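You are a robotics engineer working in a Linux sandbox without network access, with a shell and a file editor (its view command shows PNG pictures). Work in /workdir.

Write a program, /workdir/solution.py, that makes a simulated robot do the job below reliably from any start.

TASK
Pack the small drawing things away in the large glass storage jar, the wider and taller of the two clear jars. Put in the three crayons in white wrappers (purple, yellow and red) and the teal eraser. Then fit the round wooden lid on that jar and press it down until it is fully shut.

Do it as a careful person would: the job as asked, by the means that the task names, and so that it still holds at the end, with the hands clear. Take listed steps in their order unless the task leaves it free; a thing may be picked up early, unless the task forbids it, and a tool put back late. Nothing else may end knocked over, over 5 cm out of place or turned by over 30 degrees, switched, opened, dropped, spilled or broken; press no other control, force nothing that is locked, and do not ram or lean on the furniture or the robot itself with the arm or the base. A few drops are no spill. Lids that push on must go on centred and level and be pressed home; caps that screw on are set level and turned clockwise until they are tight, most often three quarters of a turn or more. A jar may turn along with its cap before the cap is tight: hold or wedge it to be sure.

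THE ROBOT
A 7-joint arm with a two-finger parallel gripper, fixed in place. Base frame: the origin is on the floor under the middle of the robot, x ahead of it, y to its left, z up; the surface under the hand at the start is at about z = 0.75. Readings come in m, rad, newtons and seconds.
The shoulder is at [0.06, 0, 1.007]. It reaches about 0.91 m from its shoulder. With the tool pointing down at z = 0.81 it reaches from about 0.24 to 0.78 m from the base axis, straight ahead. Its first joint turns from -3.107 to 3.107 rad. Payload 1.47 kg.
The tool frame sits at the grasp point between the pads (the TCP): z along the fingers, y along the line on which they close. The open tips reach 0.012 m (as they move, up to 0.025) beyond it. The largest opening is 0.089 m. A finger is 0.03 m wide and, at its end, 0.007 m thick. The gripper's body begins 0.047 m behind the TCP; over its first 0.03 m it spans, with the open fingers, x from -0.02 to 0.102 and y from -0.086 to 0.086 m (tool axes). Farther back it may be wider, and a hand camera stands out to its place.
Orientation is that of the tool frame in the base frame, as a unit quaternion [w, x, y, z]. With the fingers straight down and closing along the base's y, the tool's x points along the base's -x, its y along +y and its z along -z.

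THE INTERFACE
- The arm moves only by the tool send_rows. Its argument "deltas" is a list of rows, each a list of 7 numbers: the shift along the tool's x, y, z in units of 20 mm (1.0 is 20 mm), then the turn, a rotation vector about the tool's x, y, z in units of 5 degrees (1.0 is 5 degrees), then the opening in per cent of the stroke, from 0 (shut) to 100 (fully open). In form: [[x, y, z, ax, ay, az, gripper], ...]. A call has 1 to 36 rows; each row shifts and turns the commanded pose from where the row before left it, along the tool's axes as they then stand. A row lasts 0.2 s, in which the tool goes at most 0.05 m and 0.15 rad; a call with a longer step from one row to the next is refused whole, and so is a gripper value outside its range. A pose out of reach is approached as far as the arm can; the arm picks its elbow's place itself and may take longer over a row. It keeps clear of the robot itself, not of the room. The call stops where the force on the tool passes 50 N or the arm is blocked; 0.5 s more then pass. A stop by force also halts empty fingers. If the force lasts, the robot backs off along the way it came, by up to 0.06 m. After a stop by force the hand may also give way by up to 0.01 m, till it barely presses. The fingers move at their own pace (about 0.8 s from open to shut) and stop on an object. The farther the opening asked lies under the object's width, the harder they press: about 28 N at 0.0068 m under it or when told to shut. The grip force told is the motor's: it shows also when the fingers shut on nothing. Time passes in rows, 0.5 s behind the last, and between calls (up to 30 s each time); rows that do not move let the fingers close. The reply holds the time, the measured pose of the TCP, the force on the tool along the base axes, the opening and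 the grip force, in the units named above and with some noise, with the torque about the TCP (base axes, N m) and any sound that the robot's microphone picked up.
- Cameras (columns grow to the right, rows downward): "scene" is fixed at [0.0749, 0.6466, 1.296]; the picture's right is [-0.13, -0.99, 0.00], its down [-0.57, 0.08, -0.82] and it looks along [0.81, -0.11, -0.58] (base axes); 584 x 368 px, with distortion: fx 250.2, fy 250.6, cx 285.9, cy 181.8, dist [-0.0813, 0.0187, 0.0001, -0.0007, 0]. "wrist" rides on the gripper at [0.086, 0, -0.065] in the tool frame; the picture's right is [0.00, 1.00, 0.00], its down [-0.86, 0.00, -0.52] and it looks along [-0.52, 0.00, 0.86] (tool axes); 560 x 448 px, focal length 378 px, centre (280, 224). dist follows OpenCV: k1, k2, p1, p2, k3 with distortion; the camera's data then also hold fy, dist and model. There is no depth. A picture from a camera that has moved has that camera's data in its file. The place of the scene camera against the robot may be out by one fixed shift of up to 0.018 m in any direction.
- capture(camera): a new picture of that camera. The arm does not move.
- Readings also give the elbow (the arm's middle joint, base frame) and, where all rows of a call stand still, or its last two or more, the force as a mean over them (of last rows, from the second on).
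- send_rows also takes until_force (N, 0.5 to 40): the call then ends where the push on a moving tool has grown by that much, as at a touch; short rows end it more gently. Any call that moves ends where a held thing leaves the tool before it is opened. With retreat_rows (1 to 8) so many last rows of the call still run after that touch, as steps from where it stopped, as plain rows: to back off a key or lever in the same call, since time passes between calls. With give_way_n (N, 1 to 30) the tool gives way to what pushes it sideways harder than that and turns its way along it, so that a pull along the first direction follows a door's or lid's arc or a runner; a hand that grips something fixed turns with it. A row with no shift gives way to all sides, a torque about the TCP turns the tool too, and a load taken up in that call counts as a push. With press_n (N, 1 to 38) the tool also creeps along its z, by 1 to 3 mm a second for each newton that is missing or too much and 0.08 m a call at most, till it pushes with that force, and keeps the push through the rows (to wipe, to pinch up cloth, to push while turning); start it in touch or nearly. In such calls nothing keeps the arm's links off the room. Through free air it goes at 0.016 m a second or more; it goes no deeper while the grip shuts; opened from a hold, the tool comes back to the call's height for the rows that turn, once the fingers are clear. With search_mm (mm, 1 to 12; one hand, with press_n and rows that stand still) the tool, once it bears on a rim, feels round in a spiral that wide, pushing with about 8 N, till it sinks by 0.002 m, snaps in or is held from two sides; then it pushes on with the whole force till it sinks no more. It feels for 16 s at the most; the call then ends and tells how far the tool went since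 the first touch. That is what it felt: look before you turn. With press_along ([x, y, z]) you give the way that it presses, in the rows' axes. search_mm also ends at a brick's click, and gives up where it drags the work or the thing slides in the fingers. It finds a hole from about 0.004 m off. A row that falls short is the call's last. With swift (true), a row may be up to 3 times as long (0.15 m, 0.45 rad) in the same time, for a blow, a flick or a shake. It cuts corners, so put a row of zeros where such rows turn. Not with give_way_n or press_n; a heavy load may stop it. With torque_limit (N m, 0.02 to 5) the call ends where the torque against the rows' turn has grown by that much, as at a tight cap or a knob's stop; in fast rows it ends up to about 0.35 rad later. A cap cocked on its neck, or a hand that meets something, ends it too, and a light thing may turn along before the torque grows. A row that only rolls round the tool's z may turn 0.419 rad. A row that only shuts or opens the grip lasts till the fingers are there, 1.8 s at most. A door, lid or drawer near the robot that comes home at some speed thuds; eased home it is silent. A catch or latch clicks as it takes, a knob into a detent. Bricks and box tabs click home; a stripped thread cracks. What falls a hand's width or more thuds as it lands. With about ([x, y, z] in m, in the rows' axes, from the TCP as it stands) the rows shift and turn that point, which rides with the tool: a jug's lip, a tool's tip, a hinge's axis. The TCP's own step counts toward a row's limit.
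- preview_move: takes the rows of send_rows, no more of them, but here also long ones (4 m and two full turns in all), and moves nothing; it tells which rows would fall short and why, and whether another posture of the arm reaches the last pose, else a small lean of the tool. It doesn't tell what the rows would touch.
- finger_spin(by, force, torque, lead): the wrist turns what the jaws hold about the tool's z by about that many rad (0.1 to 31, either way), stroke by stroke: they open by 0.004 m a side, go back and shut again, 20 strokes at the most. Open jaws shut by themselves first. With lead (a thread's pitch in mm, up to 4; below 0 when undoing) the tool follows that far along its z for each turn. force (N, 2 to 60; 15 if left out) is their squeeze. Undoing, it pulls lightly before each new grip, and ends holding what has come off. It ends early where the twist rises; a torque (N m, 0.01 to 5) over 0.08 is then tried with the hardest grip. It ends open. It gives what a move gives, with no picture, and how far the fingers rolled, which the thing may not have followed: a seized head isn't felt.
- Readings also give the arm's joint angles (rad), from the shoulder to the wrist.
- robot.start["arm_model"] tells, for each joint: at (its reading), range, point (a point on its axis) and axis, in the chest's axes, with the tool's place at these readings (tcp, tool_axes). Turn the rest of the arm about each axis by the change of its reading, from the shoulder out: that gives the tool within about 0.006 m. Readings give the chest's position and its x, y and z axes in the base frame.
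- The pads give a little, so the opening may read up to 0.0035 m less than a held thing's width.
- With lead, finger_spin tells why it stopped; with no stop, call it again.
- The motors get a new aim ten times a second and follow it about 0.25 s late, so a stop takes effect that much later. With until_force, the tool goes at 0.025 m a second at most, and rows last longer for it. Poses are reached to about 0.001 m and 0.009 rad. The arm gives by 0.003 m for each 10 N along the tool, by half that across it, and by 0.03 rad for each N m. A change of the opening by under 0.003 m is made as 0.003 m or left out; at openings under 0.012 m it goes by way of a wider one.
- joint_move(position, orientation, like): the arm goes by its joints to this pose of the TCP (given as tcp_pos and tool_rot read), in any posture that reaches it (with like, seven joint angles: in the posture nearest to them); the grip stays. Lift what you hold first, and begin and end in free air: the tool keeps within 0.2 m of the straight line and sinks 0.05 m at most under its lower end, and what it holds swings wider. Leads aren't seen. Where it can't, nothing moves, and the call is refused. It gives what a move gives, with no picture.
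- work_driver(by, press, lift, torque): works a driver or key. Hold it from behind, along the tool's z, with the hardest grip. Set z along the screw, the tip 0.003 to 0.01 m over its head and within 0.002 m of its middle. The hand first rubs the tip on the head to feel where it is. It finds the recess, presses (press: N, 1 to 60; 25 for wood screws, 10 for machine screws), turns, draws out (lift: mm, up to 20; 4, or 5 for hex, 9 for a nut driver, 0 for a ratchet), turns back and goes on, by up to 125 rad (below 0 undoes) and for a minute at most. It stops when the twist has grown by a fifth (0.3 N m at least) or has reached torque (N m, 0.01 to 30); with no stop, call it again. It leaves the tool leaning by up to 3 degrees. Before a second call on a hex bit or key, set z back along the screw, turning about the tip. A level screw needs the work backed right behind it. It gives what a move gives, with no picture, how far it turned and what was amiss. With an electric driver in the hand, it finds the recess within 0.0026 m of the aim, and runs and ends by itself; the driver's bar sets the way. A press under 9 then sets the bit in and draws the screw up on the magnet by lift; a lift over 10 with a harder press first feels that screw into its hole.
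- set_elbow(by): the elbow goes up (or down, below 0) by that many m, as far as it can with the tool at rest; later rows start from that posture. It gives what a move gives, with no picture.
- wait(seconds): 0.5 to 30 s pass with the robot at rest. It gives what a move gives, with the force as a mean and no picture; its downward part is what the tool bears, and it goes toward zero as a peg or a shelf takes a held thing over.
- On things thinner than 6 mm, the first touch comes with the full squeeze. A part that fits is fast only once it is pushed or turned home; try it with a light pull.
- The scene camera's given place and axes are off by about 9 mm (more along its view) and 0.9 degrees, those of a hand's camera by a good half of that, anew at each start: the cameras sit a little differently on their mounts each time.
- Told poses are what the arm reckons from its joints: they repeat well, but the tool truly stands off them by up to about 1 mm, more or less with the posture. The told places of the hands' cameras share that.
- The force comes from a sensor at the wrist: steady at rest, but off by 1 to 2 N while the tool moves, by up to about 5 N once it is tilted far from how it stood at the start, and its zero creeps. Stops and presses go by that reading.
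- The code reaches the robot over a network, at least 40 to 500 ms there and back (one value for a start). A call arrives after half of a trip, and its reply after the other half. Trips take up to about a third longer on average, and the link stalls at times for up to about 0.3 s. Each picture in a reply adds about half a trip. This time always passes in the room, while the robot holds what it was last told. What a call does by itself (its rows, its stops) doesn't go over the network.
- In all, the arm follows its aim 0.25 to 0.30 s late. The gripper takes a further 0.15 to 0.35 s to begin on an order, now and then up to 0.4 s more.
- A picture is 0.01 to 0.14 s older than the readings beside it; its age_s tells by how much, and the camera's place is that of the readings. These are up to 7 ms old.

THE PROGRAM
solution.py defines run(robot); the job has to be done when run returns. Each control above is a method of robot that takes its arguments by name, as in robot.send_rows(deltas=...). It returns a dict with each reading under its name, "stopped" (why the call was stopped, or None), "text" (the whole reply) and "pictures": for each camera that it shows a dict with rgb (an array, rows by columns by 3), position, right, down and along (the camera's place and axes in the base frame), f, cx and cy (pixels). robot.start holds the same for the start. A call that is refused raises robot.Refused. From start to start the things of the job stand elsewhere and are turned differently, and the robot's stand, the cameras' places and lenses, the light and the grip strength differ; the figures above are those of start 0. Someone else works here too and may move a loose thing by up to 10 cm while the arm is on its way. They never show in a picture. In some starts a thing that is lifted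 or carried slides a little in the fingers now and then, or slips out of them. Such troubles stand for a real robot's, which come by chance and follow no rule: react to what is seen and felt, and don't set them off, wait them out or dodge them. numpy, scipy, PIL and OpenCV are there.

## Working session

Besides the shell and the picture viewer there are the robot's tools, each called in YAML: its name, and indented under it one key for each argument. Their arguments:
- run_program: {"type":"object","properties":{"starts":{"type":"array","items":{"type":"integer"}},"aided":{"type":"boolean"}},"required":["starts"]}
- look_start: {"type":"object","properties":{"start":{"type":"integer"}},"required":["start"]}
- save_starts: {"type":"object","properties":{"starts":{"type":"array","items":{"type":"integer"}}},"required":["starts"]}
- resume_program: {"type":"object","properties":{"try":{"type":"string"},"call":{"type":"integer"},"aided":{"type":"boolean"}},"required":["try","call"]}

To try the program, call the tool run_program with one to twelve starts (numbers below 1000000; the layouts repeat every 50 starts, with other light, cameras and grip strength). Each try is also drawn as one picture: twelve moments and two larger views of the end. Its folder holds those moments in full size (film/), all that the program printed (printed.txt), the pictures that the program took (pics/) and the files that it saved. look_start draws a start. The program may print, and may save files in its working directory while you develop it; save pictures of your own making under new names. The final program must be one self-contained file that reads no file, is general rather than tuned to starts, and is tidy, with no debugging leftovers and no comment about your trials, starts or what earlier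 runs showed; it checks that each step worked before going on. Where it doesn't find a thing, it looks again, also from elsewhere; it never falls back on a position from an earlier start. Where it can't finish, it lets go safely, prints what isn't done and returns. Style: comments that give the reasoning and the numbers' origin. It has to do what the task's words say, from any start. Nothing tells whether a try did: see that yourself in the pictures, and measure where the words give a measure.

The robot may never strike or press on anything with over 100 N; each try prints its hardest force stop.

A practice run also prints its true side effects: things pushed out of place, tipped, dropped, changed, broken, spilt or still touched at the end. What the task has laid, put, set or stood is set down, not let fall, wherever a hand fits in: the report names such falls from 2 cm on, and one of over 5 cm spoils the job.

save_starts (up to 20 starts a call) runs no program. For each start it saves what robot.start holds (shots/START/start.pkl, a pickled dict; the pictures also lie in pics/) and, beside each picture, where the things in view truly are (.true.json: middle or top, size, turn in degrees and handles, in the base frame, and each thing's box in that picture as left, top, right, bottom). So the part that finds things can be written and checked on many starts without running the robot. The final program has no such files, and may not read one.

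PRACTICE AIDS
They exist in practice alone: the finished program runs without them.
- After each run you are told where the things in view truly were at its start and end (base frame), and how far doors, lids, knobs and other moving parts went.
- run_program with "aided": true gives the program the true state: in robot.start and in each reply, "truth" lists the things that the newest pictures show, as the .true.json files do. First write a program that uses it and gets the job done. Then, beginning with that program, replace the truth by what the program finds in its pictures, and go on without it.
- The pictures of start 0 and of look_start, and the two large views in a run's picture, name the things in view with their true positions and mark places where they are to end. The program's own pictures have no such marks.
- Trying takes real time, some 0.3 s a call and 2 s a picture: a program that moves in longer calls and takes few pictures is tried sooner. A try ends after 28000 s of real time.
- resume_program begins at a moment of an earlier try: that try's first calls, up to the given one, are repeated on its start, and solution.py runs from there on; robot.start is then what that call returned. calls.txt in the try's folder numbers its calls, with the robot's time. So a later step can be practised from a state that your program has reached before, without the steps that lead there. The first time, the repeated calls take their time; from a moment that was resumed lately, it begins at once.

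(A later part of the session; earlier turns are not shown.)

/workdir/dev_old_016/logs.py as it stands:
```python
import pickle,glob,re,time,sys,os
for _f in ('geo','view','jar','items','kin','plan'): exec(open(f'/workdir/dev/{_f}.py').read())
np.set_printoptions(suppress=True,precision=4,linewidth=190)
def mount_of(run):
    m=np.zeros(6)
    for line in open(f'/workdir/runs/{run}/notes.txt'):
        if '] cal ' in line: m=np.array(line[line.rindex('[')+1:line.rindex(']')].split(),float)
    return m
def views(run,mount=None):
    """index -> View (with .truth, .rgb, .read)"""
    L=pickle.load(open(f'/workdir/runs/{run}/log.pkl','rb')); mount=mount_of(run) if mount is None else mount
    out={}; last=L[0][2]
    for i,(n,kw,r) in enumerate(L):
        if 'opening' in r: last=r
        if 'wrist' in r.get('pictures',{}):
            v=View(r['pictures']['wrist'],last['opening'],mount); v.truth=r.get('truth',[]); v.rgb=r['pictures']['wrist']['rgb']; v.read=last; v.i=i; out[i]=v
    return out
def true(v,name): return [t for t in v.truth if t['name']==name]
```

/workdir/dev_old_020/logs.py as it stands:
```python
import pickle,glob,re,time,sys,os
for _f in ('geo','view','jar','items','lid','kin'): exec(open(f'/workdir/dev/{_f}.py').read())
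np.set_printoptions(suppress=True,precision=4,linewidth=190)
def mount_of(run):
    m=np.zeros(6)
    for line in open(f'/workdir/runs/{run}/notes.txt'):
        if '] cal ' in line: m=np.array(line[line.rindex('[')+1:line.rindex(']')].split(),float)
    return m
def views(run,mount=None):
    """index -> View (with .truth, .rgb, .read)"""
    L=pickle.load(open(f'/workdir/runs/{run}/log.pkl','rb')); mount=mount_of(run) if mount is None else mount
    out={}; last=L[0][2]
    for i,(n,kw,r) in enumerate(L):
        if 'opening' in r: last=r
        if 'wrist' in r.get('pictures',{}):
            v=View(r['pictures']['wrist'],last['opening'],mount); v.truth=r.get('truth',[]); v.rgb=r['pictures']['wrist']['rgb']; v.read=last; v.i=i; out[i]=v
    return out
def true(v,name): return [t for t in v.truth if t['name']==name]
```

```bash
cd /workdir; cat dev/job.py
```

```text
# ---------------------------------------------------------------- the job

IN_MOUTH = 0.0042   # over home: the lid stands 2 mm high on its gasket, but 5 mm or more with its plug on the rim


class Job:
    def __init__(self, robot):
        self.arm = Arm(robot)
        self.desk = Desk(self.arm)
        self.outside = list(ITEMS)      # the items that are not yet in the jar
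        self.lifted = set()
        self.tried = {item: [] for item in ITEMS}       # the Styles in which each has been reached for
        self.way_back = None    # for what the jaws hold: the Way to where it lay, the opening, and a pose clear of it
        self.is_shut = False

    def do(self):
        self.desk.survey()
        self.pack()
        if not self.outside:
            self.shut()

    def let_go(self):
        """Sets down what the jaws hold where it came from, and lifts the hand clear."""
        arm = self.arm
        if arm.loaded:
            way, opening, clear = self.way_back
            arm.swing(way)
            arm.go(way.poses[1:-1], 0.02)
            arm.glide(way.poses[-1:], 0.004, until_force=4)
            arm.grip(opening)
            arm.glide([clear], 0.01)
        arm.rise()

    def recover(self, name, trouble):
        print(f"{name}: {trouble}; trying again")
        self.let_go()

    def check_hold(self):
        if not self.arm.loaded:
            raise Trouble("it slipped out of the fingers")

    # ---- the small things

    def pack(self):
        """Gets the items into the jar, looking afresh after every mishap."""
        for _ in range(30):
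            item = None
            try:
                self.desk.settle_doubt()
                item, way = self.choose()
                if item is None:
                    return
                if self.put_in(item, self.pick(item, way)):
                    self.outside.remove(item)
            except Trouble as trouble:
                self.recover(item.name if item else "packing", trouble)

    def plan_for(self, item):
        return plan_grasp(self.arm, self.desk.lying[item], self.desk.posts(), self.desk.others(item), self.tried[item])

    def choose(self):
        """The item to take next and the Way to it: the first of the list, unless it is hemmed in and
        another is easier. None for both if no item can be had."""
        choices = []
        for item in list(self.outside):
            if self.desk.seek_item(item):
                with contextlib.suppress(Trouble):
                    way, _, cost = self.plan_for(item)
                    if cost < 3:
                        return item, way
                    choices.append((cost, item, way))
            elif item in self.lifted:       # the other things may hide it in the jar
                print(f"{item.name}: not seen to land, but nowhere on the table, so it is taken to be in the jar")
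                self.outside.remove(item)
        return min(choices, key=lambda choice: choice[0], default=(0, None, None))[1:]

    def approach(self, item, way):
        """Brings the fingers 0.07 m over the item. A look from above sets the grasp's style, and one from
        there its exact place. Gives the Way and the Grasp."""
        arm, desk = self.arm, self.desk
        arm.rise()
        arm.grip(STROKE)
        arm.swing(way)
        desk.sight_item(item)
        way, style, _ = self.plan_for(item)
        note("grasp", item.colour, np.array(style), way.joints)
        planned = desk.lying[item]
        arm.swing(way)
        arm.grip(grasp_at(planned, style).opening)
        arm.go(way.poses[1:-1])
        seen = desk.sight_item(item)
        if seen.item != planned.item or apart(body(seen.item, seen.lie), body(seen.item, planned.lie)).max() > 0.008:
            raise Trouble("it has been moved")
        self.tried[item].append(style)
        grasp = grasp_at(seen, style)
        return Way([way.poses[0], *grasp.poses], way.joints), grasp

    def pick(self, item, way):
        """Takes the item; gives points on it in the tool frame."""
        arm = self.arm
        way, grasp = self.approach(item, way)
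        _, near, down = way.poses
        arm.go([near], within=0.001)
        if arm.glide([down], 0.005, until_force=5):
            # Stopped over the item's middle, the fingers stand on something. Only if that happens
            # from every side is it what the item lies on.
            if arm.place[2] - down[0][2] > item.height / 2 - 0.0015 and len(self.tried[item]) <= 3:
                raise Trouble("the fingers came down on something")
            arm.shift(0.0015 * UP)      # off what they met, so that they do not drag it as they close
        note("down", arm.place - down[0], arm.now["wrist_force"])
        arm.grip(0)
        note("grip", arm.opening, arm.now["grasp_force"], arm.now["wrist_force"])
        if not arm.holds(item.width, item.height):
            if arm.loaded:
                arm.grip(max(grasp.opening, arm.opening + 0.006))
            raise Trouble("the fingers missed it")
        self.way_back = way, grasp.opening, near
        self.lifted.add(item)
        del self.desk.lying[item]
        return grasp.held

    def put_in(self, item, held):
        """Lowers the held item into the jar and lets go. True if it is then seen in there."""
        arm, desk = self.arm, self.desk
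        opening = arm.opening + 0.012
        arm.glide(self.way_back[0].poses[1::-1], 0.025)
        for _ in range(4):
            self.check_hold()
            desk.settle_doubt()
            way = plan_drop(arm, held, opening, desk.jar)
            high, near, inside = way.poses
            arm.swing(way)
            arm.go([near])
            self.check_hold()
            if not desk.jar_shows(arm.look(), "over"):
                continue
            arm.glide([inside], 0.005, until_force=3)
            note("lower", arm.place - inside[0])
            before = arm.look()
            self.check_hold()
            # What is in the jar may stop it a little early; the rim would stop it 0.06 m early or more.
            if arm.place[2] - inside[0][2] > 0.04:
                desk.jar_in_doubt = True
                raise Trouble("it catches on the rim")
            if desk.jar_shows(before, "inside"):
                arm.grip(opening)
                gained = colour_gained(before, arm.look(), desk.jar, item.colour)
                note("gained", gained)
                arm.go([near, high], within=0.005)
                return gained > 30      # a crayon's butt alone covers some 90 pixels
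            arm.go([near, high], within=0.005)
        raise Trouble("the jar does not stay in one place")

    # ---- the lid

    def shut(self):
        """Works the lid from wherever it is found, one step for each look, until it is home."""
        desk, pushes = self.desk, []
        for _ in range(20):
            try:
                desk.settle_doubt()
                lid = desk.lid_on_jar() if desk.lid is None else None
                if lid is None:
                    self.bring_lid(pushes)
                elif not self.press(lid):
                    self.draw_in(lid)
            except Trouble as trouble:
                self.recover("lid", trouble)
            if self.is_shut:
                return

    def bring_lid(self, pushes):
        """Takes the lid to the jar if it can be pinched where it lies, or else pushes it toward the edge."""
        arm, desk = self.arm, self.desk
        view = desk.sight_lid()
        pinch = plan_pinch(arm, desk.lid, desk.edge, desk.jar)
        if pinch:
            self.pinch(pinch[0])
            self.lay_on(pinch[0].middle)
        else:
            way, push = plan_push(arm, desk.lid, desk.edge, desk.jar, view, pushes)
            pushes.append(push)
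            self.slide(way, push)
            desk.lid = push.end

    def slide(self, way, push):
        arm = self.arm
        _, above, behind, end = way.poses
        note("push", push.start, push.end - push.start, push[2:], way.joints)
        arm.swing(way)
        arm.grip(push.opening)
        arm.go([above], within=0.001)
        self.desk.check_lid(push.start)
        if arm.glide([behind], 0.005, until_force=4):
            raise Trouble("the fingers came down on something")
        blocked = arm.glide([end], 0.005, until_force=6)        # the lid slides at about 1 N
        if not blocked:
            arm.go([end], 0.005, within=0.0015)
        back = 0.006 * unit(behind[0] - end[0])
        arm.shift(back, back + 0.04 * UP, step=0.01)
        if blocked:
            raise Trouble("something is in its way")

    def pinch(self, pinch):
        """Takes the overhanging lid by its faces and lifts it."""
        arm = self.arm
        high, back, grip = pinch.way.poses
        note("pinch", pinch.middle, np.degrees(angle_of(grip[1][:, 2])), pinch.way.joints)
        arm.swing(pinch.way)
        arm.grip(PINCH_OPENING)
        arm.go([back], 0.02, within=0.001)
        arm.glide([grip], 0.004, until_force=4)
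        note("at lid", arm.place - grip[0], arm.now["wrist_force"], arm.joints)
        if apart(arm.place, grip[0]) < 0.005:
            arm.grip(0)
        note("grip", arm.opening, arm.now["grasp_force"], arm.now["wrist_force"])
        if not arm.holds(LID_HEIGHT):
            arm.grip(PINCH_OPENING)
            raise Trouble("the fingers missed it")
        over = at_height(pinch.lift[-1][0], high[0][2]), high[1]
        self.way_back = Way([over, *pinch.lift[::-1]], pinch.way.joints), PINCH_OPENING, back
        self.desk.lid = None
        arm.go(pinch.lift[1:], 0.015, within=0.004)
        self.check_hold()

    def lay_on(self, middle):
        """Sets the held lid's far edge on the rim and draws the fingers out, so that it sinks into the mouth."""
        arm, desk = self.arm, self.desk

        def measure(view, before):
            """The lid may have slid in the fingers."""
            found = lid_in_jaws(view, arm.pose, side)
            note("in jaws", found, side)
            return before if found is None else found

        arm.snapped = False
        view = arm.look()
        side = flange_side(view, arm.pose, middle)
        middle = measure(view, middle)
        way, heading = plan_hinge(arm, arm.pose, arm.joints, middle, side, desk.jar)
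        arm.go(way.poses[1:-1], 0.02)
        view = arm.look()
        self.check_hold()
        middle = measure(view, middle)
        view.hide(placed(lid_points(middle), arm.pose))
        if not desk.jar_shows(view, "beside"):
            raise Trouble("the jar does not show where it stood")

        place, tool = hinge_poses(desk.jar, middle, heading, side)[-1]
        arm.go([(place + 0.015 * UP, tool)], 0.01, within=0.0007)
        touched = arm.glide([(place - 0.009 * UP, tool)], 0.002, until_force=2)     # it may sit askew in the jaws
        note("hinge", np.degrees(heading - arm.bearing(desk.jar)), arm.place - place, arm.now["wrist_force"], arm.joints)
        self.check_hold()
        # The plug would meet the rim 10 mm sooner than the flange does.
        if not touched or arm.place[2] - place[2] > 0.004:
            arm.shift(0.04 * UP, step=0.01)
            desk.jar_in_doubt = True
            raise Trouble("it does not meet the rim where it should")
        # The hand rises by nearly as much as the lower finger drops, so the lid stays on that finger.
        arm.jaws = LID_HEIGHT + 0.005
        arm.shift(0.002 * side * tool[:, 1])
        arm.pause(3)
        arm.shift(-0.036 * level(heading), step=0.002)

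    def hover(self, spot):
        """Brings the shut fingers over this spot of the lid; gives their pose on it once it is home."""
        way = plan_press(self.arm, spot)
        self.arm.swing(way)
        self.arm.grip(0)
        self.arm.go(way.poses[1:-1])
        return way.poses[-1]

    def feel_lid(self, home, start):
        """Lowers the fingers on the lid from `start` over `home`; gives how much higher than that they touch."""
        place, tool = home
        self.arm.go([(place + start * UP, tool)], 0.01, within=0.001)
        # At 2 mm a second the arm's lag adds only 2 N to the touch, too little to seat a lid that is off centre.
        if not any(self.arm.glide([(place + height * UP, tool)], step, until_force=2)
                   for height, step in ((0.005, 0.001), (-0.005, 0.0004))):
            raise Trouble("the fingers do not find it on the jar")
        note("feel", self.arm.place - place, self.arm.now["wrist_force"])
        return self.arm.place[2] - place[2]

    def draw_in(self, lid):
        """A lid whose plug has caught on the rim is high on that side, mostly the one that it lies off to.
        Borne down there it lies level, and can be drawn toward the middle until the plug drops in."""
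        arm, jar = self.arm, self.desk.jar
        for outward in level(angle_of(lid - jar) + np.pi * np.array([0, 1, 0.5, -0.5])):
            home = self.hover(jar + 0.036 * outward)
            if self.feel_lid(home, 0.035) > 0.7 * PLUG:
                for far in np.arange(0.003, apart(lid, jar) + 0.015, 0.003):
                    arm.bear(5, [home[0] - far * outward])
                    note("draw", far, arm.place - home[0], arm.now["wrist_force"])
                    if arm.place[2] - home[0][2] < IN_MOUTH:
                        break
                return
        self.desk.jar_in_doubt = True

    def press(self, lid):
        """Presses the lid home. False, and no press, if it does not lie level in the mouth."""
        arm, jar = self.arm, self.desk.jar
        if apart(lid, jar) > 0.005:     # the plug has 3 mm of play
            return False
        home = self.hover(lid)
        self.desk.check_lid(lid)
        if self.feel_lid(home, 0.018) > IN_MOUTH:
            return False

        # It only snaps in when it is centred. The pads hold on it better than it does on the glass,
        # so a light touch draws it there.
        centred = arm.place + jar - at_table(lid)
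        for _ in range(3):
            if apart(arm.place, centred) > 0.0005 and not arm.snapped:
                arm.bear(4, [centred])
        # No harder than it takes, but one step more after the snap, so that it is all the way home.
        for force in (12, 20, 28, 38):
            was_home = arm.snapped
            arm.bear(force, [centred])
            note("press", force, arm.place - home[0], arm.place - centred, arm.now["wrist_force"], arm.snapped)
            if was_home:
                break
        if not arm.snapped:     # the jar may stand a little off its measured place
            arm.bear(20, [*(centred + 0.0025 * level(np.arange(0, 7.0))), centred])
        arm.shift(0.012 * UP, step=0.01)
        if self.feel_lid(home, 0.012) > 0.002 or not arm.snapped:
            self.desk.jar_in_doubt = True
            raise Trouble("it does not snap home")
        self.is_shut = True
        return True


def run(robot):
    job = Job(robot)
    for step in (job.do, job.let_go):
        try:
            step()
        except Trouble as trouble:
            print(f"stopped: {trouble}")
    undone = [f"the {item.name} is not in the jar" for item in job.outside] + ["the jar is not shut"] * (not job.is_shut)
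    print("not done: " + "; ".join(undone) if undone else "done: all four things are in the jar, and it is shut")
```

```bash
cd /workdir; cat dev/kin.py; sed -n 1,115p dev/plan.py
```

```text
# ---------------------------------------------------------------- poses and postures

def tool_down(heading, pitch=0.0, roll=0.0):
    """Tool axes with the fingers down and the camera looking toward `heading`. A pitch over 0 swings
    the fingers that way and lowers the camera; a roll swings them along the line of the jaws."""
    return turn(heading * UP) @ turn([roll, 0, 0]) @ np.diag([-1.0, 1.0, -1.0]) @ turn([0, -pitch, 0])


def tool_level(heading, side, dip=0.0):
    """Tool axes with the fingers toward `heading`, `dip` under the level, one over the other.
    With side +1 the tool's y is up and the camera on the left; with -1 the hand is the other way round."""
    z = np.cos(dip) * level(heading) - np.sin(dip) * UP
    x = side * level(heading + np.pi / 2)
    return np.c_[x, np.cross(z, x), z]


def camera_pose(place, target, heading):
    """The pose that puts the camera at `place`, aimed at `target`, the picture's down toward `heading`."""
    along = unit(target - place)
    down = unit(level(heading) - along * (level(heading) @ along))
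    tool = Rotation.from_matrix(np.c_[np.cross(down, along), down, along] @ CAMERA_AXES.T).as_matrix()
    return place - tool @ CAMERA_PLACE, tool


def rotation_between(tool, goal):
    """The rotation vector, in the tool's axes, that turns it to `goal`."""
    return Rotation.from_matrix(tool.T @ goal).as_rotvec()


def in_steps(poses, step, angle=0.1):
    """The straight moves from each pose to the next, cut into steps of at most `step` and `angle`."""
    yield poses[0]
    for (place, tool), (end, goal) in zip(poses, poses[1:]):
        spin = rotation_between(tool, goal)
        n = 1 + int(max(np.linalg.norm(end - place) / step, np.linalg.norm(spin) / angle))
        for share in np.arange(1, n + 1) / n:
            yield place + share * (end - place), tool @ turn(share * spin)


class Kinematics:
    """The arm's model, to tell beforehand which moves it can make and where its links go."""

    def __init__(self, start):
        model, chest, frame = start["arm_model"], np.array(start["chest position"]), np.array(start["chest axes"])
        self.rest, self.limits = np.array(model["at"]), np.array(model["range"])
        self.points = chest + np.array(model["point"]) @ frame
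        self.axes = np.array([unit(axis) for axis in model["axis"]]) @ frame
        self.rest_place = chest + np.array(model["tcp"]) @ frame
        self.rest_tool = (np.array(model["tool_axes"]) @ frame).T

    def bearing(self, place):
        """The direction in which a place lies from the shoulder."""
        return angle_of(place - self.points[0])

    def forward(self, joints):
        """The tool's place and axes, and a point and the axis of each joint."""
        steps = turn(self.axes * (joints - self.rest)[:, None])
        rotation, shift, points, axes = np.eye(3), np.zeros(3), [], []
        for point, axis, step in zip(self.points, self.axes, steps):
            points.append(rotation @ point + shift)
            axes.append(rotation @ axis)
            shift, rotation = shift + rotation @ (point - step @ point), rotation @ step
        return rotation @ self.rest_place + shift, rotation @ self.rest_tool, np.array(points), np.array(axes)

    def usual_posture(self, place, tool):
        """A rough posture with the elbow up. For a level hand the forearm is rolled a quarter turn,
        so that the wrist, some 0.3 m behind the TCP, bends sideways."""
        if tool[2, 2] < -0.5:
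            bearing, heading = self.bearing(place), angle_of(tool[:, 1]) - np.pi / 2
            return np.array([bearing, 0.3, 0, 1.7, 0, 1.3, wrap(bearing - heading + np.pi)])
        bearing = self.bearing(place - 0.3 * tool[:, 2])
        bend = np.sign(wrap(angle_of(tool[:, 2]) - bearing))
        return np.array([bearing, 0.2, 0.2 * bend, 2.3, 1.6 * bend, 1.45, 1.8 * bend * np.sign(bend * tool[2, 1])])

    def solve(self, pose, joints=None):
        """Joint angles for a pose, near `joints` or the usual posture. None unless each joint stays 0.08
        within its range and the elbow is neither nearly straight nor nearly folded."""
        place, tool = pose
        joints = self.usual_posture(place, tool) if joints is None else joints
        low, high = self.limits[:, 0] + 0.08, self.limits[:, 1] - 0.08
        low[3], high[3] = 0.62, 2.8
        for _ in range(40):
            joints = np.clip(joints, low, high)
            at, axes, points, spins = self.forward(joints)
            error = np.r_[place - at, 0.3 * axes @ rotation_between(axes, tool)]    # 1 rad weighs as 0.3 m
            if np.linalg.norm(error) < 3e-4:
                return joints
            jacobian = np.vstack([np.cross(spins, at - points).T, 0.3 * spins.T])
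            change = jacobian.T @ np.linalg.solve(jacobian @ jacobian.T + 1e-4 * np.eye(6), error)
            joints = joints + change * min(1, 0.3 / np.abs(change).max())
        return None

    def follow(self, poses, joints=None):
        """The postures in which the arm passes through closely spaced poses, or None if it cannot."""
        postures = []
        for pose in poses:
            joints = self.solve(pose, joints)
            if joints is None or (postures and np.abs(joints - postures[-1]).max() > 0.7):
                return None
            postures.append(joints)
        return np.array(postures)

    def forearm(self, joints):
        """Points on the middle line of the wrist and the forearm."""
        place, _, points, _ = self.forward(joints)
        bend = points[6] + 0.66 * (points[6] - place)       # where the last link meets the one before
        return np.r_[np.linspace(points[6], bend, 4), np.linspace(bend, points[5], 3),
                     np.linspace(points[5], points[3], 10)]
# ---------------------------------------------------------------- planning
# Obstacles are "posts": upright cylinders (x, y, radius, height over the table). Each plan weighs many
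# ways of doing a step. Costs are scaled so that 1 is a mild drawback, such as passing the jar at 15 mm.

Way = collections.namedtuple("Way", "poses joints")     # joints: the posture at the first pose
TRAVEL = TABLE + 0.32       # swings may sink by 0.05 m, and the tallest things on the desk are 0.25 m high
ARM_RADIUS = 0.065
OWN_BASE = [(0.06, 0, 0.16, -0.005), (0.06, 0, 0.075, 0.32)]    # the stand's top and the arm's first links


@functools.lru_cache(None)
def hand_points(opening):
    """Points on the hand in the tool frame. The fingers thicken from 7 mm at their tips toward their links."""
    tip, half, wide = tip_reach(opening), opening / 2, (-FINGER, FINGER)
    side = np.concatenate([block(wide, (half, half + 0.007), (tip - 0.014, tip), 0.008),
                           block(wide, (half, half + 0.013), (tip - 0.042, tip - 0.014), 0.012),
                           block(wide, (half, half + 0.022), (tip - 0.053, tip - 0.053), 0.012),
                           block(wide, (half, half + 0.032), (tip - 0.063, tip - 0.063), 0.012),
                           block((-0.018, 0.018), (0.03, 0.053 + 0.4 * opening), (-0.10, -0.042), 0.015)])
    body = [block((-0.024, 0.024), (-0.052, 0.052), (-0.08, -0.047), 0.02),
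            block((-0.037, 0.037), (-0.052, 0.052), (-0.19, -0.08), 0.02),
            block((-0.06, -0.037), (-0.035, 0.035), (-0.125, -0.08), 0.02)]
    camera = [block((0.078, 0.113), (-0.022, 0.022), (-0.103, -0.05), 0.02),
              block((0.037, 0.09), (-0.022, 0.022), (-0.125, -0.09), 0.02)]
    return np.concatenate([side, side * [1, -1, 1], *body, *camera])


def placed(points, pose):
    """Points of the tool frame in the base frame."""
    return pose[0] + points @ pose[1].T


def clearance(points, posts):
    """The least distance between the points and the posts; under 0 if they meet."""
    posts = np.reshape(posts, (-1, 4))
    beside = apart(points[:, None], posts) - posts[:, 2]
    above = points[:, 2:] - TABLE - posts[:, 3]
    gaps = np.hypot(np.maximum(beside, 0), np.maximum(above, 0)) + np.minimum(np.maximum(beside, above), 0)
    return gaps.min(initial=np.inf)


def jar_post(jar):
    return (*jar[:2], JAR_RADIUS, JAR_HEIGHT)


def table_post(edge):
    """The table, as a post so wide that its side is straight."""
    return (*(edge.point + 1000 * edge.inward)[:2], 1000, 0)


def outreach(points, work, arm):
    """How far low parts of the hand stand out behind the work, toward the crowded back of the desk."""
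    low = points[points[:, 2] < TABLE + 0.21]
    return np.max((low - work) @ level(arm.bearing(work)) - 0.06, initial=0)


def route(arm, poses, load, posts, joints=None):
    """The Way through these poses and its cost. None if the arm cannot follow it or if it or the `load`
    (points of the tool frame) pass a post nearer than 4 mm, which is what the measures may be out by."""
    room = min(clearance(placed(load, pose), posts) for pose in in_steps(poses, 0.02, 0.15))
    postures = arm.follow(in_steps(poses, 0.04, 0.2), joints) if room > 0.004 else None
    if postures is None:
        return None
    room = min(room, *(clearance(arm.forearm(posture), posts) - ARM_RADIUS for posture in postures))
    if room < 0.004:
        return None
    # The arm is least exact, and swings its elbow most, near the ends of these joints' useful ranges.
    elbow, wrist = postures[:, 3], np.abs(postures[:, 5])
    strains = [4 * (elbow.max() - 2.55), 4 * (0.85 - elbow.min()), 3 * (0.35 - wrist.min()),
               np.abs(postures[:, 2]).max() - 0.4, np.abs(postures[:, 6]).max() - 2.6, 80 * (0.025 - room)]
    return Way(poses, postures[0]), np.maximum(strains, 0).sum()


def reach_down(arm, poses, load, posts):
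    """As route, from travel height on. Far out, the arm only gets that high nearer to its base."""
    place, tool = poses[0]
    for pull in (0.0, 0.04, 0.08, 0.13):
        high = at_height(place, max(TRAVEL, place[2])) - pull * level(arm.bearing(place)), tool
        joints = arm.solve(high)
        found = joints is not None and joints[3] > 0.8 and route(arm, [high, *poses], load, posts, joints)
        if found:
            return found[0], found[1] + 2 * pull
    return None


def cheapest(options, attempt, most=150):
    """Options are (cost, choice). attempt(choice) gives None or (plan, further cost), and is slow,
    so it is only called while it can matter. Gives the best plan, its choice and its cost."""
    best, least = None, np.inf
    for cost, choice in sorted(options, key=lambda option: option[0])[:most]:
        if cost >= least:
            break
        found = attempt(choice)
        if found and cost + found[1] < least:
            best, least = (found[0], choice), cost + found[1]
    if best is None:
        raise Trouble("the hand finds no way there")
    note("plan", attempt.__qualname__.split(".")[0], least)
    return *best, least


# ---- the small things

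# flip: from which end; skew: of the jaws from square; offset: of the grip from the middle, in lengths;
# gap: between the item and each open finger
Style = collections.namedtuple("Style", "flip skew pitch roll offset gap")
OFFSETS = {0.25: 0, 0.1: 0.6, 0.4: 1.8, -0.1: 2.2, -0.3: 3}     # with their costs: under 0 the item has farther to fall
Grasp = collections.namedtuple("Grasp", "poses opening held")   # poses: near and down; held: points of the item


def grasp_at(seen, style):
    """The grasp in which the fingers' lowest corners close on the item 1 mm over the table."""
    item, lie = seen.item, seen.lie
    tool = tool_down(lie[2] + style.flip + style.skew, style.pitch, style.roll)
    opening = item.width / np.cos(style.skew) + 2 * FINGER * abs(np.tan(style.skew)) + 2 * style.gap
```

```bash
cd /workdir; cat dev/jar.py dev/items.py dev/lid.py
```

```text
# ---------------------------------------------------------------- finding the jar
# Clear glass shows only as faint steps in brightness along its outline. So the outline of a cylinder of
# the large jar's size is laid into the views at many places; the small jar does not fit it.

def jar_outline(view, centres, n):
    """Pixels on the outline of a jar at each of `centres`, in four parts of n: its two sides and the near
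    arcs of its foot and its rim. Also gives the normals toward the brighter side, where less glass
    is in the way: outside the jar, and through its mouth."""
    towards = view.place[:2] - centres[:, :2]
    bearing = np.arctan2(towards[:, 1], towards[:, 0])[:, None]
    graze = np.arccos(np.clip(JAR_RADIUS / np.linalg.norm(towards, axis=1), 0, 0.9))[:, None]
    sweep, flat = np.linspace(-1, 1, n), np.zeros(n)
    out = level(bearing + graze * np.r_[flat - 1, flat + 1, 0.8 * sweep, 0.8 * sweep])
    height = JAR_HEIGHT * np.r_[0.52 + 0.42 * sweep, 0.52 + 0.42 * sweep, flat + 0.001, flat + 1]
    radius = JAR_RADIUS - np.r_[flat, flat, flat + 0.001, flat + JAR_WALL]     # the foot is rounded
    points = centres[:, None] + radius[:, None] * out + height[:, None] * UP
    along = np.where(np.arange(4 * n)[:, None] < 2 * n, UP, np.cross(UP, out))
    brighter = out * np.r_[np.ones(3 * n), -np.ones(n)][:, None]
    pixels = view.project(points)
    tangent = view.project(points + 0.001 * along) - pixels
    normal = tangent[..., ::-1] * [1, -1] / (np.linalg.norm(tangent, axis=-1, keepdims=True) + 1e-9)
    normal *= np.sign(np.sum(normal * (view.project(points + 0.001 * brighter) - pixels), -1, keepdims=True))
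    return pixels, normal


def slope_field(view, blur):
    """For each pixel the slope of the log brightness, and whether glass could show there:
    not against the dark floor, and not where the lid or the mat's fine stripes are."""
    grey = cv2.GaussianBlur(view.log.mean(-1), (0, 0), blur)
    lit = cv2.erode(grey, np.ones((5, 5))) > np.percentile(grey, 75) - 1.2
    usable = view.free * lit * (cv2.blur(view.wood(), (11, 11)) < 0.4)
    return np.dstack([cv2.Sobel(grey, cv2.CV_32F, 1, 0) / 8, cv2.Sobel(grey, cv2.CV_32F, 0, 1) / 8, usable])


def outline_fit(views, fields, centres, n, floor=0.008):
    """For a jar at each of `centres`: how much of its outline the views bear out, and how much they show.
    A slope counts by its direction alone once it is well over `floor` (the grain), so that the strong
    edges of other things weigh no more than the glass's faint ones."""
    parts = np.repeat([1, 1, 0.7, 0.5], n) / n      # the arcs are less distinct than the sides
    votes = shown = 0
    for view, field in zip(views, fields):
        pixels, normal = jar_outline(view, centres, n)
        values = sample(field, pixels)
        slope, weight = values[..., :2], values[..., 2]
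        agreement = np.sum(slope * normal, -1) ** 3 / (np.sum(slope ** 2, -1) + floor ** 2) ** 1.5
        votes, shown = votes + (agreement * weight) @ parts, shown + weight @ parts
    return votes, shown


def disc(centre, radius, step):
    """A level grid of points within `radius` of `centre`."""
    ticks = np.arange(-radius, radius + 1e-6, step)
    points = centre + np.stack([*np.meshgrid(ticks, ticks), np.zeros((len(ticks),) * 2)], -1).reshape(-1, 3)
    return points[apart(points, centre) <= radius + 1e-6]


def search_jar(views, centres):
    """The likeliest of these places for the jar, refined; the share of its outline that fits there;
    and how much of the outline shows (3.2 for each view that has all of it)."""
    fields = [slope_field(view, 1.8) for view in views]
    votes, shown = np.concatenate([outline_fit(views, fields, part, 12)
                                   for part in np.array_split(centres, 1 + len(centres) // 4000)], 1)
    centre = centres[np.argmax(votes / np.sqrt(shown + 2))]     # a scrap of outline may fit by chance
    for blur, floor in ((2.0, 0.008), (1.0, 0.03)):
        centre = refine_jar(views, [slope_field(view, blur) for view in views], centre, floor)
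    votes, shown = outline_fit(views, fields, centre[None], 40)
    return centre, votes[0] / max(shown[0], 1e-6), shown[0]


def refine_jar(views, fields, centre, floor):
    def misfit(shift_mm):
        return -outline_fit(views, fields, centre[None] + np.r_[shift_mm, 0] / 1000, 40, floor)[0][0]

    options = {"initial_simplex": [[0, 0], [2, 0], [0, 2]], "xatol": 0.03, "fatol": 1}
    return centre + np.r_[minimize(misfit, [0, 0], method="Nelder-Mead", options=options).x, 0] / 1000


def jar_match(views, centre):
    """The share of the jar's outline that fits within 4 mm of `centre`, and how much of it shows."""
    votes, shown = outline_fit(views, [slope_field(view, 1.8) for view in views], disc(centre, 0.004, 0.001), 24)
    return np.max(votes / np.maximum(shown, 0.3)), shown.mean()


def through_jar(view, jar, points):
    """Which points of the table this view has behind or under the jar's lower half, where its contents lie."""
    rise = (view.place - points) / (view.place[2] - TABLE)
    return np.min([apart(points + height * rise, jar) for height in np.linspace(0, 0.08, 9)], 0) < JAR_RADIUS
# ---------------------------------------------------------------- finding the crayons and the eraser
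# The table is full of stains in their colours, so each is known by its whole pattern, not by colour alone.

Sighting = collections.namedtuple("Sighting", "sure item lie view")     # lie: x, y, yaw
SURE = 0.58     # the things score 0.65 to 1; paint tubes and stains stay under 0.55


def probe(view, image, lies, z, xs, ys):
    """Samples of an image on a grid (xs along, ys across, in mm) laid at each (x, y, yaw) of `lies`."""
    along = level(lies[:, 2])[:, None, None]
    grid = along * np.array(xs)[:, None] + np.cross(UP, along) * np.array(ys)[:, None, None]
    return view.at(image, np.c_[lies[:, :2], np.full(len(lies), z)][:, None, None] + grid / 1000)


def crayon_cues(view, paint, lies, item):
    """A crayon runs from -46 to 46 mm: coloured butt to -41, white wrapper to 28 (printed in the
    middle), coloured point. Each cue is about 1 where a crayon lies so, and about 0 where none does."""
    z = TABLE + 0.6 * item.height
    tone = probe(view, view.tone, lies, z, (-37, -31, -25, 10, 17, 24), (-2, 0, 2, -6.5, 6.5))
    wrapper = tone[:, :3].mean(1)
    ridge = np.clip((wrapper[:, None, :, 0] - tone[:, 3:, :, 0]) / 0.25, -1, 1.3).reshape(-1, 4, 3).mean(2)
    white = np.exp(-(np.linalg.norm(wrapper[..., 1:] - WHITE, axis=-1) / 0.12) ** 2).mean(1)
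    point = probe(view, paint, lies, z, (30.5, 33, 36, 39), (-1, 1)).mean((1, 2))
    butt = probe(view, paint, lies, z, (-44.5, -43), (-1.5, 1.5)).mean((1, 2))
    beside = probe(view, paint, lies, z, (33, 38, 43), (-6.5, 6.5)).mean((1, 2))
    bright = np.minimum(1, 1.3 + np.median(wrapper[..., 0], axis=1))
    return np.c_[ridge, white, point / 0.8, 0.35 + butt, 1.2 - beside, bright]


def eraser_cues(view, paint, lies, item):
    """The eraser runs from -31 to 31 mm: teal sleeve to 7 (printed along the middle), then bare white
    rubber, which differs from the table mainly by the shadow round it."""
    top, half = TABLE + item.height, 500 * item.width

    def outside(image, xs, ys):
        # The outline is the top's edge on the far side and the foot's on the near side.
        return np.minimum(probe(view, image, lies, top, xs, ys), probe(view, image, lies, TABLE, xs, ys))

    sleeve, rubber, inner, outer = (-27, -20, -12, -4, 4), (12, 20, 27), (2 - half, half - 2), (-2 - half, half + 2)
    teal = probe(view, paint, lies, top, sleeve, inner).mean(2) / 0.8
    beside = outside(paint, sleeve, outer).mean((1, 2))
    ends = np.maximum(outside(paint, (-33,), inner), probe(view, paint, lies, top, (10,), inner)).mean((1, 2))
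    tone = probe(view, view.tone, lies, top, rubber, (3 - half, half - 3))
    white = np.exp(-(np.linalg.norm(tone[..., 1:] - WHITE, axis=-1) / 0.15) ** 2).mean((1, 2))
    ridge = np.clip((tone[..., 0] - outside(view.tone, rubber, outer)[..., 0]) / 0.2, -1, 1).mean((1, 2))
    return np.c_[teal, 1 - beside, 1 - ends, white, 0.3 + 0.7 * ridge]


def body(item, lie, margin=0.0):
    """Points on an item that lies so, or on a box that is larger by `margin` all round."""
    x, y = (np.array([-1, 1]) * (size / 2 + margin) for size in (item.length, item.width))
    return at_height(lie, TABLE) + block(x, y, (0, item.height + margin), 0.012) @ turn(lie[2] * UP).T


def fit_item(view, item):
    """The likeliest lie of an item on the table, as a Sighting that is as sure as its weakest cue."""
    # The search starts from spots of the item's colour, of size `spot`, which lie `lever` ahead of its middle.
    cues, lever, spot = (eraser_cues, -0.012, 0.005) if item.colour == "teal" else (crayon_cues, 0.034, 0.0015)
    paint = view.likeness(item.colour)

    def merit(lies):
        values = cues(view, paint, lies, item)
        return values.mean(1) + 0.5 * values.min(1)

    width = spot * view.f / (view.place[2] - TABLE)
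    spots = cv2.GaussianBlur(paint, (0, 0), width) - cv2.GaussianBlur(paint, (0, 0), 3 * width)
    pixels = np.argwhere(spots > 0.12)[np.argsort(-spots[spots > 0.12]), ::-1]
    seeds = view.on_plane(pixels.astype(float), TABLE + item.height)
    seeds = seeds[np.sort(np.unique(np.round(seeds[:, :2] / 0.0025), axis=0, return_index=True)[1])]
    seeds = seeds[np.linalg.norm(seeds[:, :2], axis=1) < REACH][:500]
    if not len(seeds):
        return Sighting(0.0, item, None, view)

    # Each seed is tried at 90 yaws, and the dozen best climb in ever finer steps.
    yaws = np.tile(np.radians(np.arange(0, 360, 4.0)), len(seeds))
    lies = np.c_[(np.repeat(seeds, 90, 0) - lever * level(yaws))[:, :2], yaws]
    rough = merit(lies).reshape(-1, 90)
    steps = np.array(list(itertools.product((0, -1, 1), repeat=3))) * [0.001, 0.001, 0.03]
    found = []
    for seed in np.argsort(-rough.max(1))[:12]:
        lie = lies[seed * 90 + rough[seed].argmax()]
        for size in (2, 2, 1, 1, 1, 0.5, 0.5, 0.25, 0.25):
            lie = lie + size * steps[merit(lie + size * steps).argmax()]
        found.append(lie)
    best = found[merit(np.array(found)).argmax()]
    return Sighting(float(cues(view, paint, best[None], item).min()), item, best, view)


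def find_item(view, item):
    """An item as it lies flat or, where that does not fit, on its narrow side, as an eraser may after a fall."""
    seen = fit_item(view, item)
    if seen.sure < SURE and item.width != item.height:
        upright = fit_item(view, item._replace(width=item.height, height=item.width))
        if upright.sure > seen.sure and view.sees(body(upright.item, upright.lie)).all():
            return upright
    return seen


class Surroundings:
    """The table within 0.1 m of an item, in cells of 1 mm: how far each is from the mat or another item,
    and how far from anything else that does not look bare, which may be only a stain."""

    def __init__(self, seen, others):
        view, self.corner = seen.view, at_height(seen.lie - 0.1, TABLE)
        cells = self.corner + np.dstack([*np.meshgrid(*[np.arange(200) / 1000] * 2), np.zeros((200, 200))])
        foreign = ~view.cover(body(seen.item, seen.lie, 0.002))
        solid, doubtful = (np.uint8(cv2.GaussianBlur(view.at(image * foreign, cells), (0, 0), 2) > 0.55)
                           for image in (view.wood(), view.clutter()))
        for other in others:
            cv2.fillConvexPoly(solid, cv2.convexHull(np.int32(self.cell_of(body(other.item, other.lie)))), 1)
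        self.room = np.dstack([cv2.distanceTransform(1 - mask, cv2.DIST_L2, 3)
                               - cv2.distanceTransform(mask, cv2.DIST_L2, 3) for mask in (solid, doubtful)])

    def cell_of(self, points):
        return 1000 * (points - self.corner)[:, :2]

    def cost(self, points):
        """The drawback of sweeping these places: 4 where they touch something solid, none from 5 mm off."""
        solid, doubtful = sample(self.room, np.clip(self.cell_of(points), 0, 199)).min(0)
        return 0.8 * np.clip(5 - solid, 0, 12) + 0.15 * np.clip(4 - doubtful, 0, 8)


def colour_gained(before, after, jar, colour):
    """In how many pixels a colour has turned up in the jar, up to a crayon's length over its floor,
    between two views from one pose."""
    gained = after.likeness(colour) - cv2.dilate(before.likeness(colour), np.ones((5, 5))) > 0.3
    floor = disc(jar, JAR_RADIUS, 0.005)
    return np.sum(gained * before.free * after.cover(np.r_[floor, floor + 0.1 * UP]))
# ---------------------------------------------------------------- finding the lid and the table's edge

def fit_lid(view, top):
    """Refines a guess, good to 12 mm, at the middle of a level lid's top. Gives it and the share of
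    the lid's outline that ends there within 1.2 mm, or (None, 0) if under a quarter of it shows."""
    wood, out = view.wood(), level(np.radians(np.arange(0, 360, 5.0)))
    for span in (0.012, 0.006, 0.004):
        # Where the flank shows, the outline is the flange's lower edge.
        points = top + LID_RADIUS * out
        points -= FLANGE * UP * (np.sum((view.place - points) * out, -1, keepdims=True) > 0)
        offset, depth = view.drops(wood, points, out, span)
        spokes, offset = out[depth > 0.4, :2], offset[depth > 0.4]
        if len(spokes) < len(out) / 4:
            return None, 0.0
        fit = least_squares(lambda mm, a, b: a @ mm - 1000 * b, np.zeros(2), loss="cauchy", args=(spokes, offset))
        top = top + np.r_[fit.x, 0] / 1000
    return top, np.sum(np.abs(fit.fun) < 1.2) / len(out)


def find_lid(view, z):
    """Seeks a level lid whose top is at z: a disc of wood with none just outside. Gives what fit_lid gives."""
    wood = view.wood()
    seeds = view.on_plane(np.argwhere(cv2.erode(wood, np.ones((15, 15)))[::4, ::4] > 0.7)[:, ::-1] * 4.0, z)
    if not len(seeds):
        return None, 0.0
    spokes = level(np.radians(np.arange(0, 360, 15.0)))
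    inner, outer = (view.at(wood, seeds[:, None] + (LID_RADIUS + step) * spokes) for step in (-0.007, 0.012))
    return fit_lid(view, seeds[(inner * (1 - outer)).mean(1).argmax()])


def flange_side(view, pose, middle):
    """For a lid that is held by its faces with its `middle` there in the tool frame: +1 if its flange is
    toward the tool's +y, else -1. The gasket on the other side is grey."""
    place, tool = pose
    nearest = middle + PLUG_RADIUS * unit((CAMERA_PLACE - middle) * [1, 0, 1])
    band = np.linspace(PLUG / 2, PLUG, 6)[:, None] * [0, 1, 0]
    plus, minus = (view.at(view.wood(), place + (nearest + sign * band) @ tool.T).mean() for sign in (1, -1))
    note("flange", plus, minus)
    return 1 if plus > minus else -1


def lid_in_jaws(view, pose, side):
    """The middle of a lid that is held by its faces, in the tool frame. The camera has it edge on, and the
    two rays that graze the flange fix the circle. None if an end is hidden or has wood behind it."""
    place, tool = pose
    eye = (view.place - place) @ tool * [1, 0, 1]
    angles = np.radians(np.linspace(0, 62, 621))        # the picture's height, from the tool's z
    rays = np.c_[-np.sin(angles), 0 * angles, np.cos(angles)]
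    wood, ends = view.likeness("wood", darkest=-2.5), []    # the fingers shade it deeply
    for y in (0.001, 0.003, 0.005, 0.007):              # on the flange, clear of its chamfer
        points = place + (eye + 0.14 * rays + [0, side * y, 0]) @ tool.T    # 0.14 m: about as far as the ends
        bare = np.flatnonzero(view.at(wood, points) < 0.45)
        split = np.searchsorted(bare, len(angles) // 2)
        if 0 < split < len(bare) and view.sees(points[bare[split - 1:split + 1]]).all():
            ends.append(angles[bare[split - 1:split + 1]])
    agreed = [pair for pair in ends if np.abs(pair - np.median(ends, 0)).max() < np.radians(0.3)]
    if len(agreed) < 3:
        return None
    aim, half = np.mean(agreed), np.ptp(np.mean(agreed, 0)) / 2
    if not 0.28 < half < 0.42:      # 0.18 to 0.12 m away
        return None
    return eye + LID_RADIUS / np.sin(half) * np.array([-np.sin(aim), 0, np.cos(aim)])


class Edge(collections.namedtuple("Edge", "point inward")):
    """The table's near edge: a point on it and the level direction from there onto the table."""

    def inset(self, place):
        return (place - self.point) @ self.inward


def find_edge(view, place, bearing):
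    """The straight line, on the robot's side of `place`, at which the bright table gives way to the dark
    floor; None if less than 0.1 m of it shows. `bearing` is that of `place` from the robot."""
    light = np.clip((view.tone[..., 0] + 1.0) / 0.7, 0, 1)      # the floor is at -1.4, shadows on the table at -0.3
    dark = (1 - light) * view.free
    marks = np.linspace(-0.2, 0.2, 41)[:, None]
    best, edge = 0, None
    for inward in level(bearing + np.radians(np.arange(-70, 71, 2.0))):
        feet = at_table(place) - np.arange(-0.02, 0.4, 0.004)[:, None] * inward
        lines = feet[:, None] + marks * np.cross(UP, inward)
        score = np.sum(view.at(light, lines + 0.005 * inward) * view.at(dark, lines - 0.005 * inward)
                       * view.at(dark, lines - 0.03 * inward), 1)
        if score.max() > best:
            best, edge = score.max(), Edge(feet[score.argmax()], inward)
    if best < 10:
        return None
    for span in (0.012, 0.006):
        along = np.cross(UP, edge.inward)
        offset, depth = view.drops(light, edge.point + marks * along, np.tile(-edge.inward, (len(marks), 1)), span)
        if np.sum(depth > 0.5) < 10:
            return None
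        terms = np.c_[np.ones(len(marks)), marks][depth > 0.5]
        shift, skew = least_squares(lambda mm, a, b: a @ mm - 1000 * b, np.zeros(2), loss="cauchy",
                                    args=(terms, offset[depth > 0.5])).x / 1000
        edge = Edge(edge.point - shift * edge.inward, unit(edge.inward + skew * along))
    return Edge(edge.point - 0.0045 * edge.inward, edge.inward)     # its rounding, that wide, shows dark too
```

```bash
cd /workdir; cat runs/028_start4/notes.txt | cut -c1-260; cat dev/t_grasp.py dev/t_v.py dev/logs.py
```

```text
[10] cal 6 0.0002 [-0.0017  0.0015 -0.0023  0.0008 -0.0026  0.0017]
[19] cal 21 0.0002 [-0.0013  0.0012 -0.0018 -0.0002 -0.0029  0.0013]
[19] jar [0.3469 0.4599 0.75  ] [0.3469 0.4595 0.75  ] 0.692 9.600
[19] enter purple [(0.81, array([0.3265, 0.3197, 2.0396])), (0.99, array([0.326 , 0.321 , 2.0471])), (0.87, array([0.3245, 0.3223, 2.0396]))]
[19] enter yellow [(0.81, array([0.3536, 0.6137, 4.6325])), (0.94, array([0.3532, 0.6146, 4.6475]))]
[19] enter red [(0.94, array([0.2033, 0.5354, 5.0889]))]
[19] enter teal [(0.94, array([0.5205, 0.4577, 1.8105])), (0.94, array([0.5215, 0.4573, 1.788 ])), (0.89, array([0.5213, 0.4573, 1.7955]))]
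[19] enter lid [0.6091 0.1564 0.775 ] 1.000
[19] plan plan_grasp 1.400
[22] jar watch [-0.0002  0.0004  0.    ] 0.930 3.200
[22] enter teal [(0.96, array([0.5209, 0.4572, 1.7955]))]
[22] enter yellow [(0.93, array([0.3532, 0.6149, 4.64  ]))]
[22] enter red [(0.89, array([0.2026, 0.5367, 5.094 ]))]
[22] sight purple [0.3257 0.3213 2.0471] 0.998 0.0080
[22] plan plan_grasp 1.400
[22] grasp purple [ 3.1416  0.     -0.72    0.      0.25    0.008 ] [ 0.6115 -0.3165 -0.152   2.2076  0.6977  1.325  -1.7835]
[27] jar watch [0.0016 0.0041 0.    ] 0.563 1.250
[27] enter teal []
[27] enter yellow []
[27] enter red []
[27] sight purple [0.3252 0.3214 2.0569] 0.954 0.0080
[29] down [ 0.0007 -0.0002  0.0002] [0.1, -0.8, 0.0]
[30] grip 0.0080 28.200 [0.1, -0.9, 0.1]
[31] plan plan_drop 1.646
[35] jar match over 0.943 2.841
[36] lower [-0.0004  0.0001  0.0003]
[38] jar match inside 0.542 2.652
[41] gained 166.0
[42] plan plan_grasp 6.088
[42] plan plan_grasp 1.952
[46] jar watch [-0.0003 -0.0006  0.    ] 0.916 3.200
[46] enter teal [(0.58, array([0.527 , 0.4384, 5.8891]))]
[46] enter yellow []
[46] sight red [0.2027 0.5355 5.0889] 0.906 0.0080
[46] plan plan_grasp 1.916
[46] grasp red [ 3.1416  0.     -0.6     0.      0.25    0.008 ] [ 1.4913  0.5983 -0.0083  0.9344 -0.2984  2.1366  2.585 ]
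[51] jar watch [ 0.0001 -0.0041  0.    ] 0.538 0.825
[51] enter teal []
[51] enter yellow []
[51] sight red [0.2031 0.5342 5.0889] 0.908 0.0080
[53] down [-0.0005 -0.     -0.0001] [0.2, -0.3, -0.1]
[54] grip 0.0080 27.700 [-0.1, 0.2, 0.0]
[55] plan plan_drop 1.950
[59] jar match over 0.876 2.101
[60] lower [ 0.     -0.0006 -0.    ]
[62] jar match inside 0.674 2.298
[65] gained 169.0
[66] plan plan_grasp 6.088
[79] enter teal [(0.82, array([0.5222, 0.4573, 1.7926])), (0.95, array([0.5209, 0.4576, 1.8007]))]
[79] enter lid [0.6091 0.1567 0.775 ] 1.000
[79] plan plan_grasp 0.800
[82] jar watch [-0.0006  0.0008  0.    ] 0.729 2.085
[82] enter yellow [(0.84, array([0.3525, 0.6146, 4.6475]))]
[82] sight teal [0.5219 0.4577 1.7776] 0.832 0.0220
[82] plan plan_grasp 0.800
[82] grasp teal [ 3.1416  0.     -0.72    0.      0.1     0.008 ] [ 0.5064  0.3531  0.07    1.4792  0.7211  1.1314 -1.4669]
[87] jar watch [-0.001   0.0008  0.    ] 0.584 0.647
[87] enter yellow []
[87] sight teal [0.522  0.4571 1.7903] 0.971 0.0220
[89] down [ 0.0003 -0.0002 -0.0001] [0.0, -1.0, 0.2]
[90] grip 0.0220 28.500 [-0.5, -0.8, 1.6]
[91] plan plan_drop 3.017
[95] jar match over 0.925 3.200
[96] lower [-0.     -0.0002 -0.0015]
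[98] jar match inside 0.881 3.199
[101] gained 1545.0
[102] plan plan_grasp 6.330
[106] jar watch [0.0005 0.0012 0.    ] 0.701 3.175
[106] sight yellow [0.3537 0.6125 4.6377] 0.907 0.0080
[106] plan plan_grasp 6.495
[106] grasp yellow [ 3.1416  0.6    -0.3    -0.15    0.25    0.008 ] [ 1.2792  0.6473 -0.0298  0.8574 -0.3067  1.7245  2.2888]
[111] jar watch [0.0418 0.1007 0.    ] 0.182 2.447
[111] sight yellow [0.3541 0.6131 4.6325] 0.876 0.0080
[115] down [-0.0002  0.001   0.001 ] [-0.2, -0.6, 1.6]
[116] grip 0.0000 21.300 [-0.4, -1.7, 7.3]
[116] PRINT yellow crayon: the fingers missed it; trying again
[117]    stopped: stopped in row 3: the held thing left the tool; the commanded pose is now the measured one
[119] PRINT stopped: the hand does not come clear
[122] PRINT stopped: the hand does not come clear
[122] PRINT not done: the yellow crayon is not in the jar; the jar is not shut
"""t_grasp.py RUN idx...: plans a grasp for every item in these views and draws the fingers' footprint"""
import sys; sys.path.insert(0,'/workdir/dev')
from logs import *
exec(open('/workdir/dev/plan.py').read())
from PIL import Image
run=sys.argv[1]; idx=[int(a) for a in sys.argv[2:]]
L=pickle.load(open(f'/workdir/runs/{run}/log.pkl','rb')); K=Kinematics(L[0][2])
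V=views(run,only=idx+[3,6,9]); jar=[t for i in V for t in true(V[i],'glass storage jar')][0]['centre']
ims=[]
for i in idx:
    v=V[i]; S={it:find_item(v,it) for it in ITEMS}; S={k:s for k,s in S.items() if s.sure>SURE}
    im=cv2.resize(v.rgb,None,fx=2,fy=2)
    for it,s in S.items():
        t=time.process_time()
        try: way,style,cost=plan_grasp(K,s,[jar_post(np.array(jar))],[o for k,o in S.items() if k!=it],[])
        except Trouble as e: print(i,it.colour,e); continue
        print(i,it.colour,'%.2f'%s.sure,np.array(style),'cost %.2f'%cost,'t %.1f'%(time.process_time()-t))
        g=grasp_at(s,style); h=placed(hand_points(g.opening),g.poses[-1]); h=h[h[:,2]<TABLE+0.018]
        for p in v.project(at_table(h)): cv2.circle(im,tuple(np.int32(2*p+1)),2,(255,0,0),-1)
        for p in v.project(placed(g.held,g.poses[-1])): cv2.circle(im,tuple(np.int32(2*p+1)),1,(0,0,255),-1)
    ims.append(im)
Image.fromarray(np.hstack(ims)).save('/workdir/v/a.png')
exec(open('/workdir/dev/logs.py').read())
exec(open('/workdir/dev/mont.py').read().split("if __name__")[0])
Vs=views(sys.argv[1]); print(list(Vs))
ims=[]
for i in map(int,sys.argv[4:]):
    im=Vs[i].rgb[...,::-1].copy(); cv2.putText(im,str(i),(4,22),0,0.8,(0,255,255),2); ims.append(im)
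if ims: mont(ims,'v/a.png',int(sys.argv[2]),float(sys.argv[3]))
import pickle,glob,re,time,sys,os
def note(*a): pass
for _f in ('geo','view','jar','items','lid','kin'): exec(open(f'/workdir/dev/{_f}.py').read())
np.set_printoptions(suppress=True,precision=4,linewidth=190)
def mount_of(run):
    m=np.zeros(6)
    for line in open(f'/workdir/runs/{run}/notes.txt'):
        if '] cal ' in line: m=np.array(line[line.rindex('[')+1:line.rindex(']')].split(),float)
    return m
def views(run,mount=None,only=None):
    """index -> View (with .truth, .rgb, .read, .pose)"""
    L=pickle.load(open(f'/workdir/runs/{run}/log.pkl','rb')); cam=Camera(); cam.mount=mount_of(run) if mount is None else mount
    out={}; last=L[0][2]
    for i,(n,kw,r) in enumerate(L):
        if 'opening' in r: last=r
        if 'wrist' in r.get('pictures',{}) and (only is None or i in only or not out):
            v=View(r['pictures']['wrist'],last['opening'],cam); v.truth=r.get('truth',[]); v.rgb=r['pictures']['wrist']['rgb']; v.read=last; v.i=i; out[i]=v
            v.pose=(np.array(last['tcp_pos']),Rotation.from_quat(np.roll(last['tool_rot'],-1)).as_matrix())
    return out
def true(v,name): return [t for t in v.truth if t['name']==name]
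```

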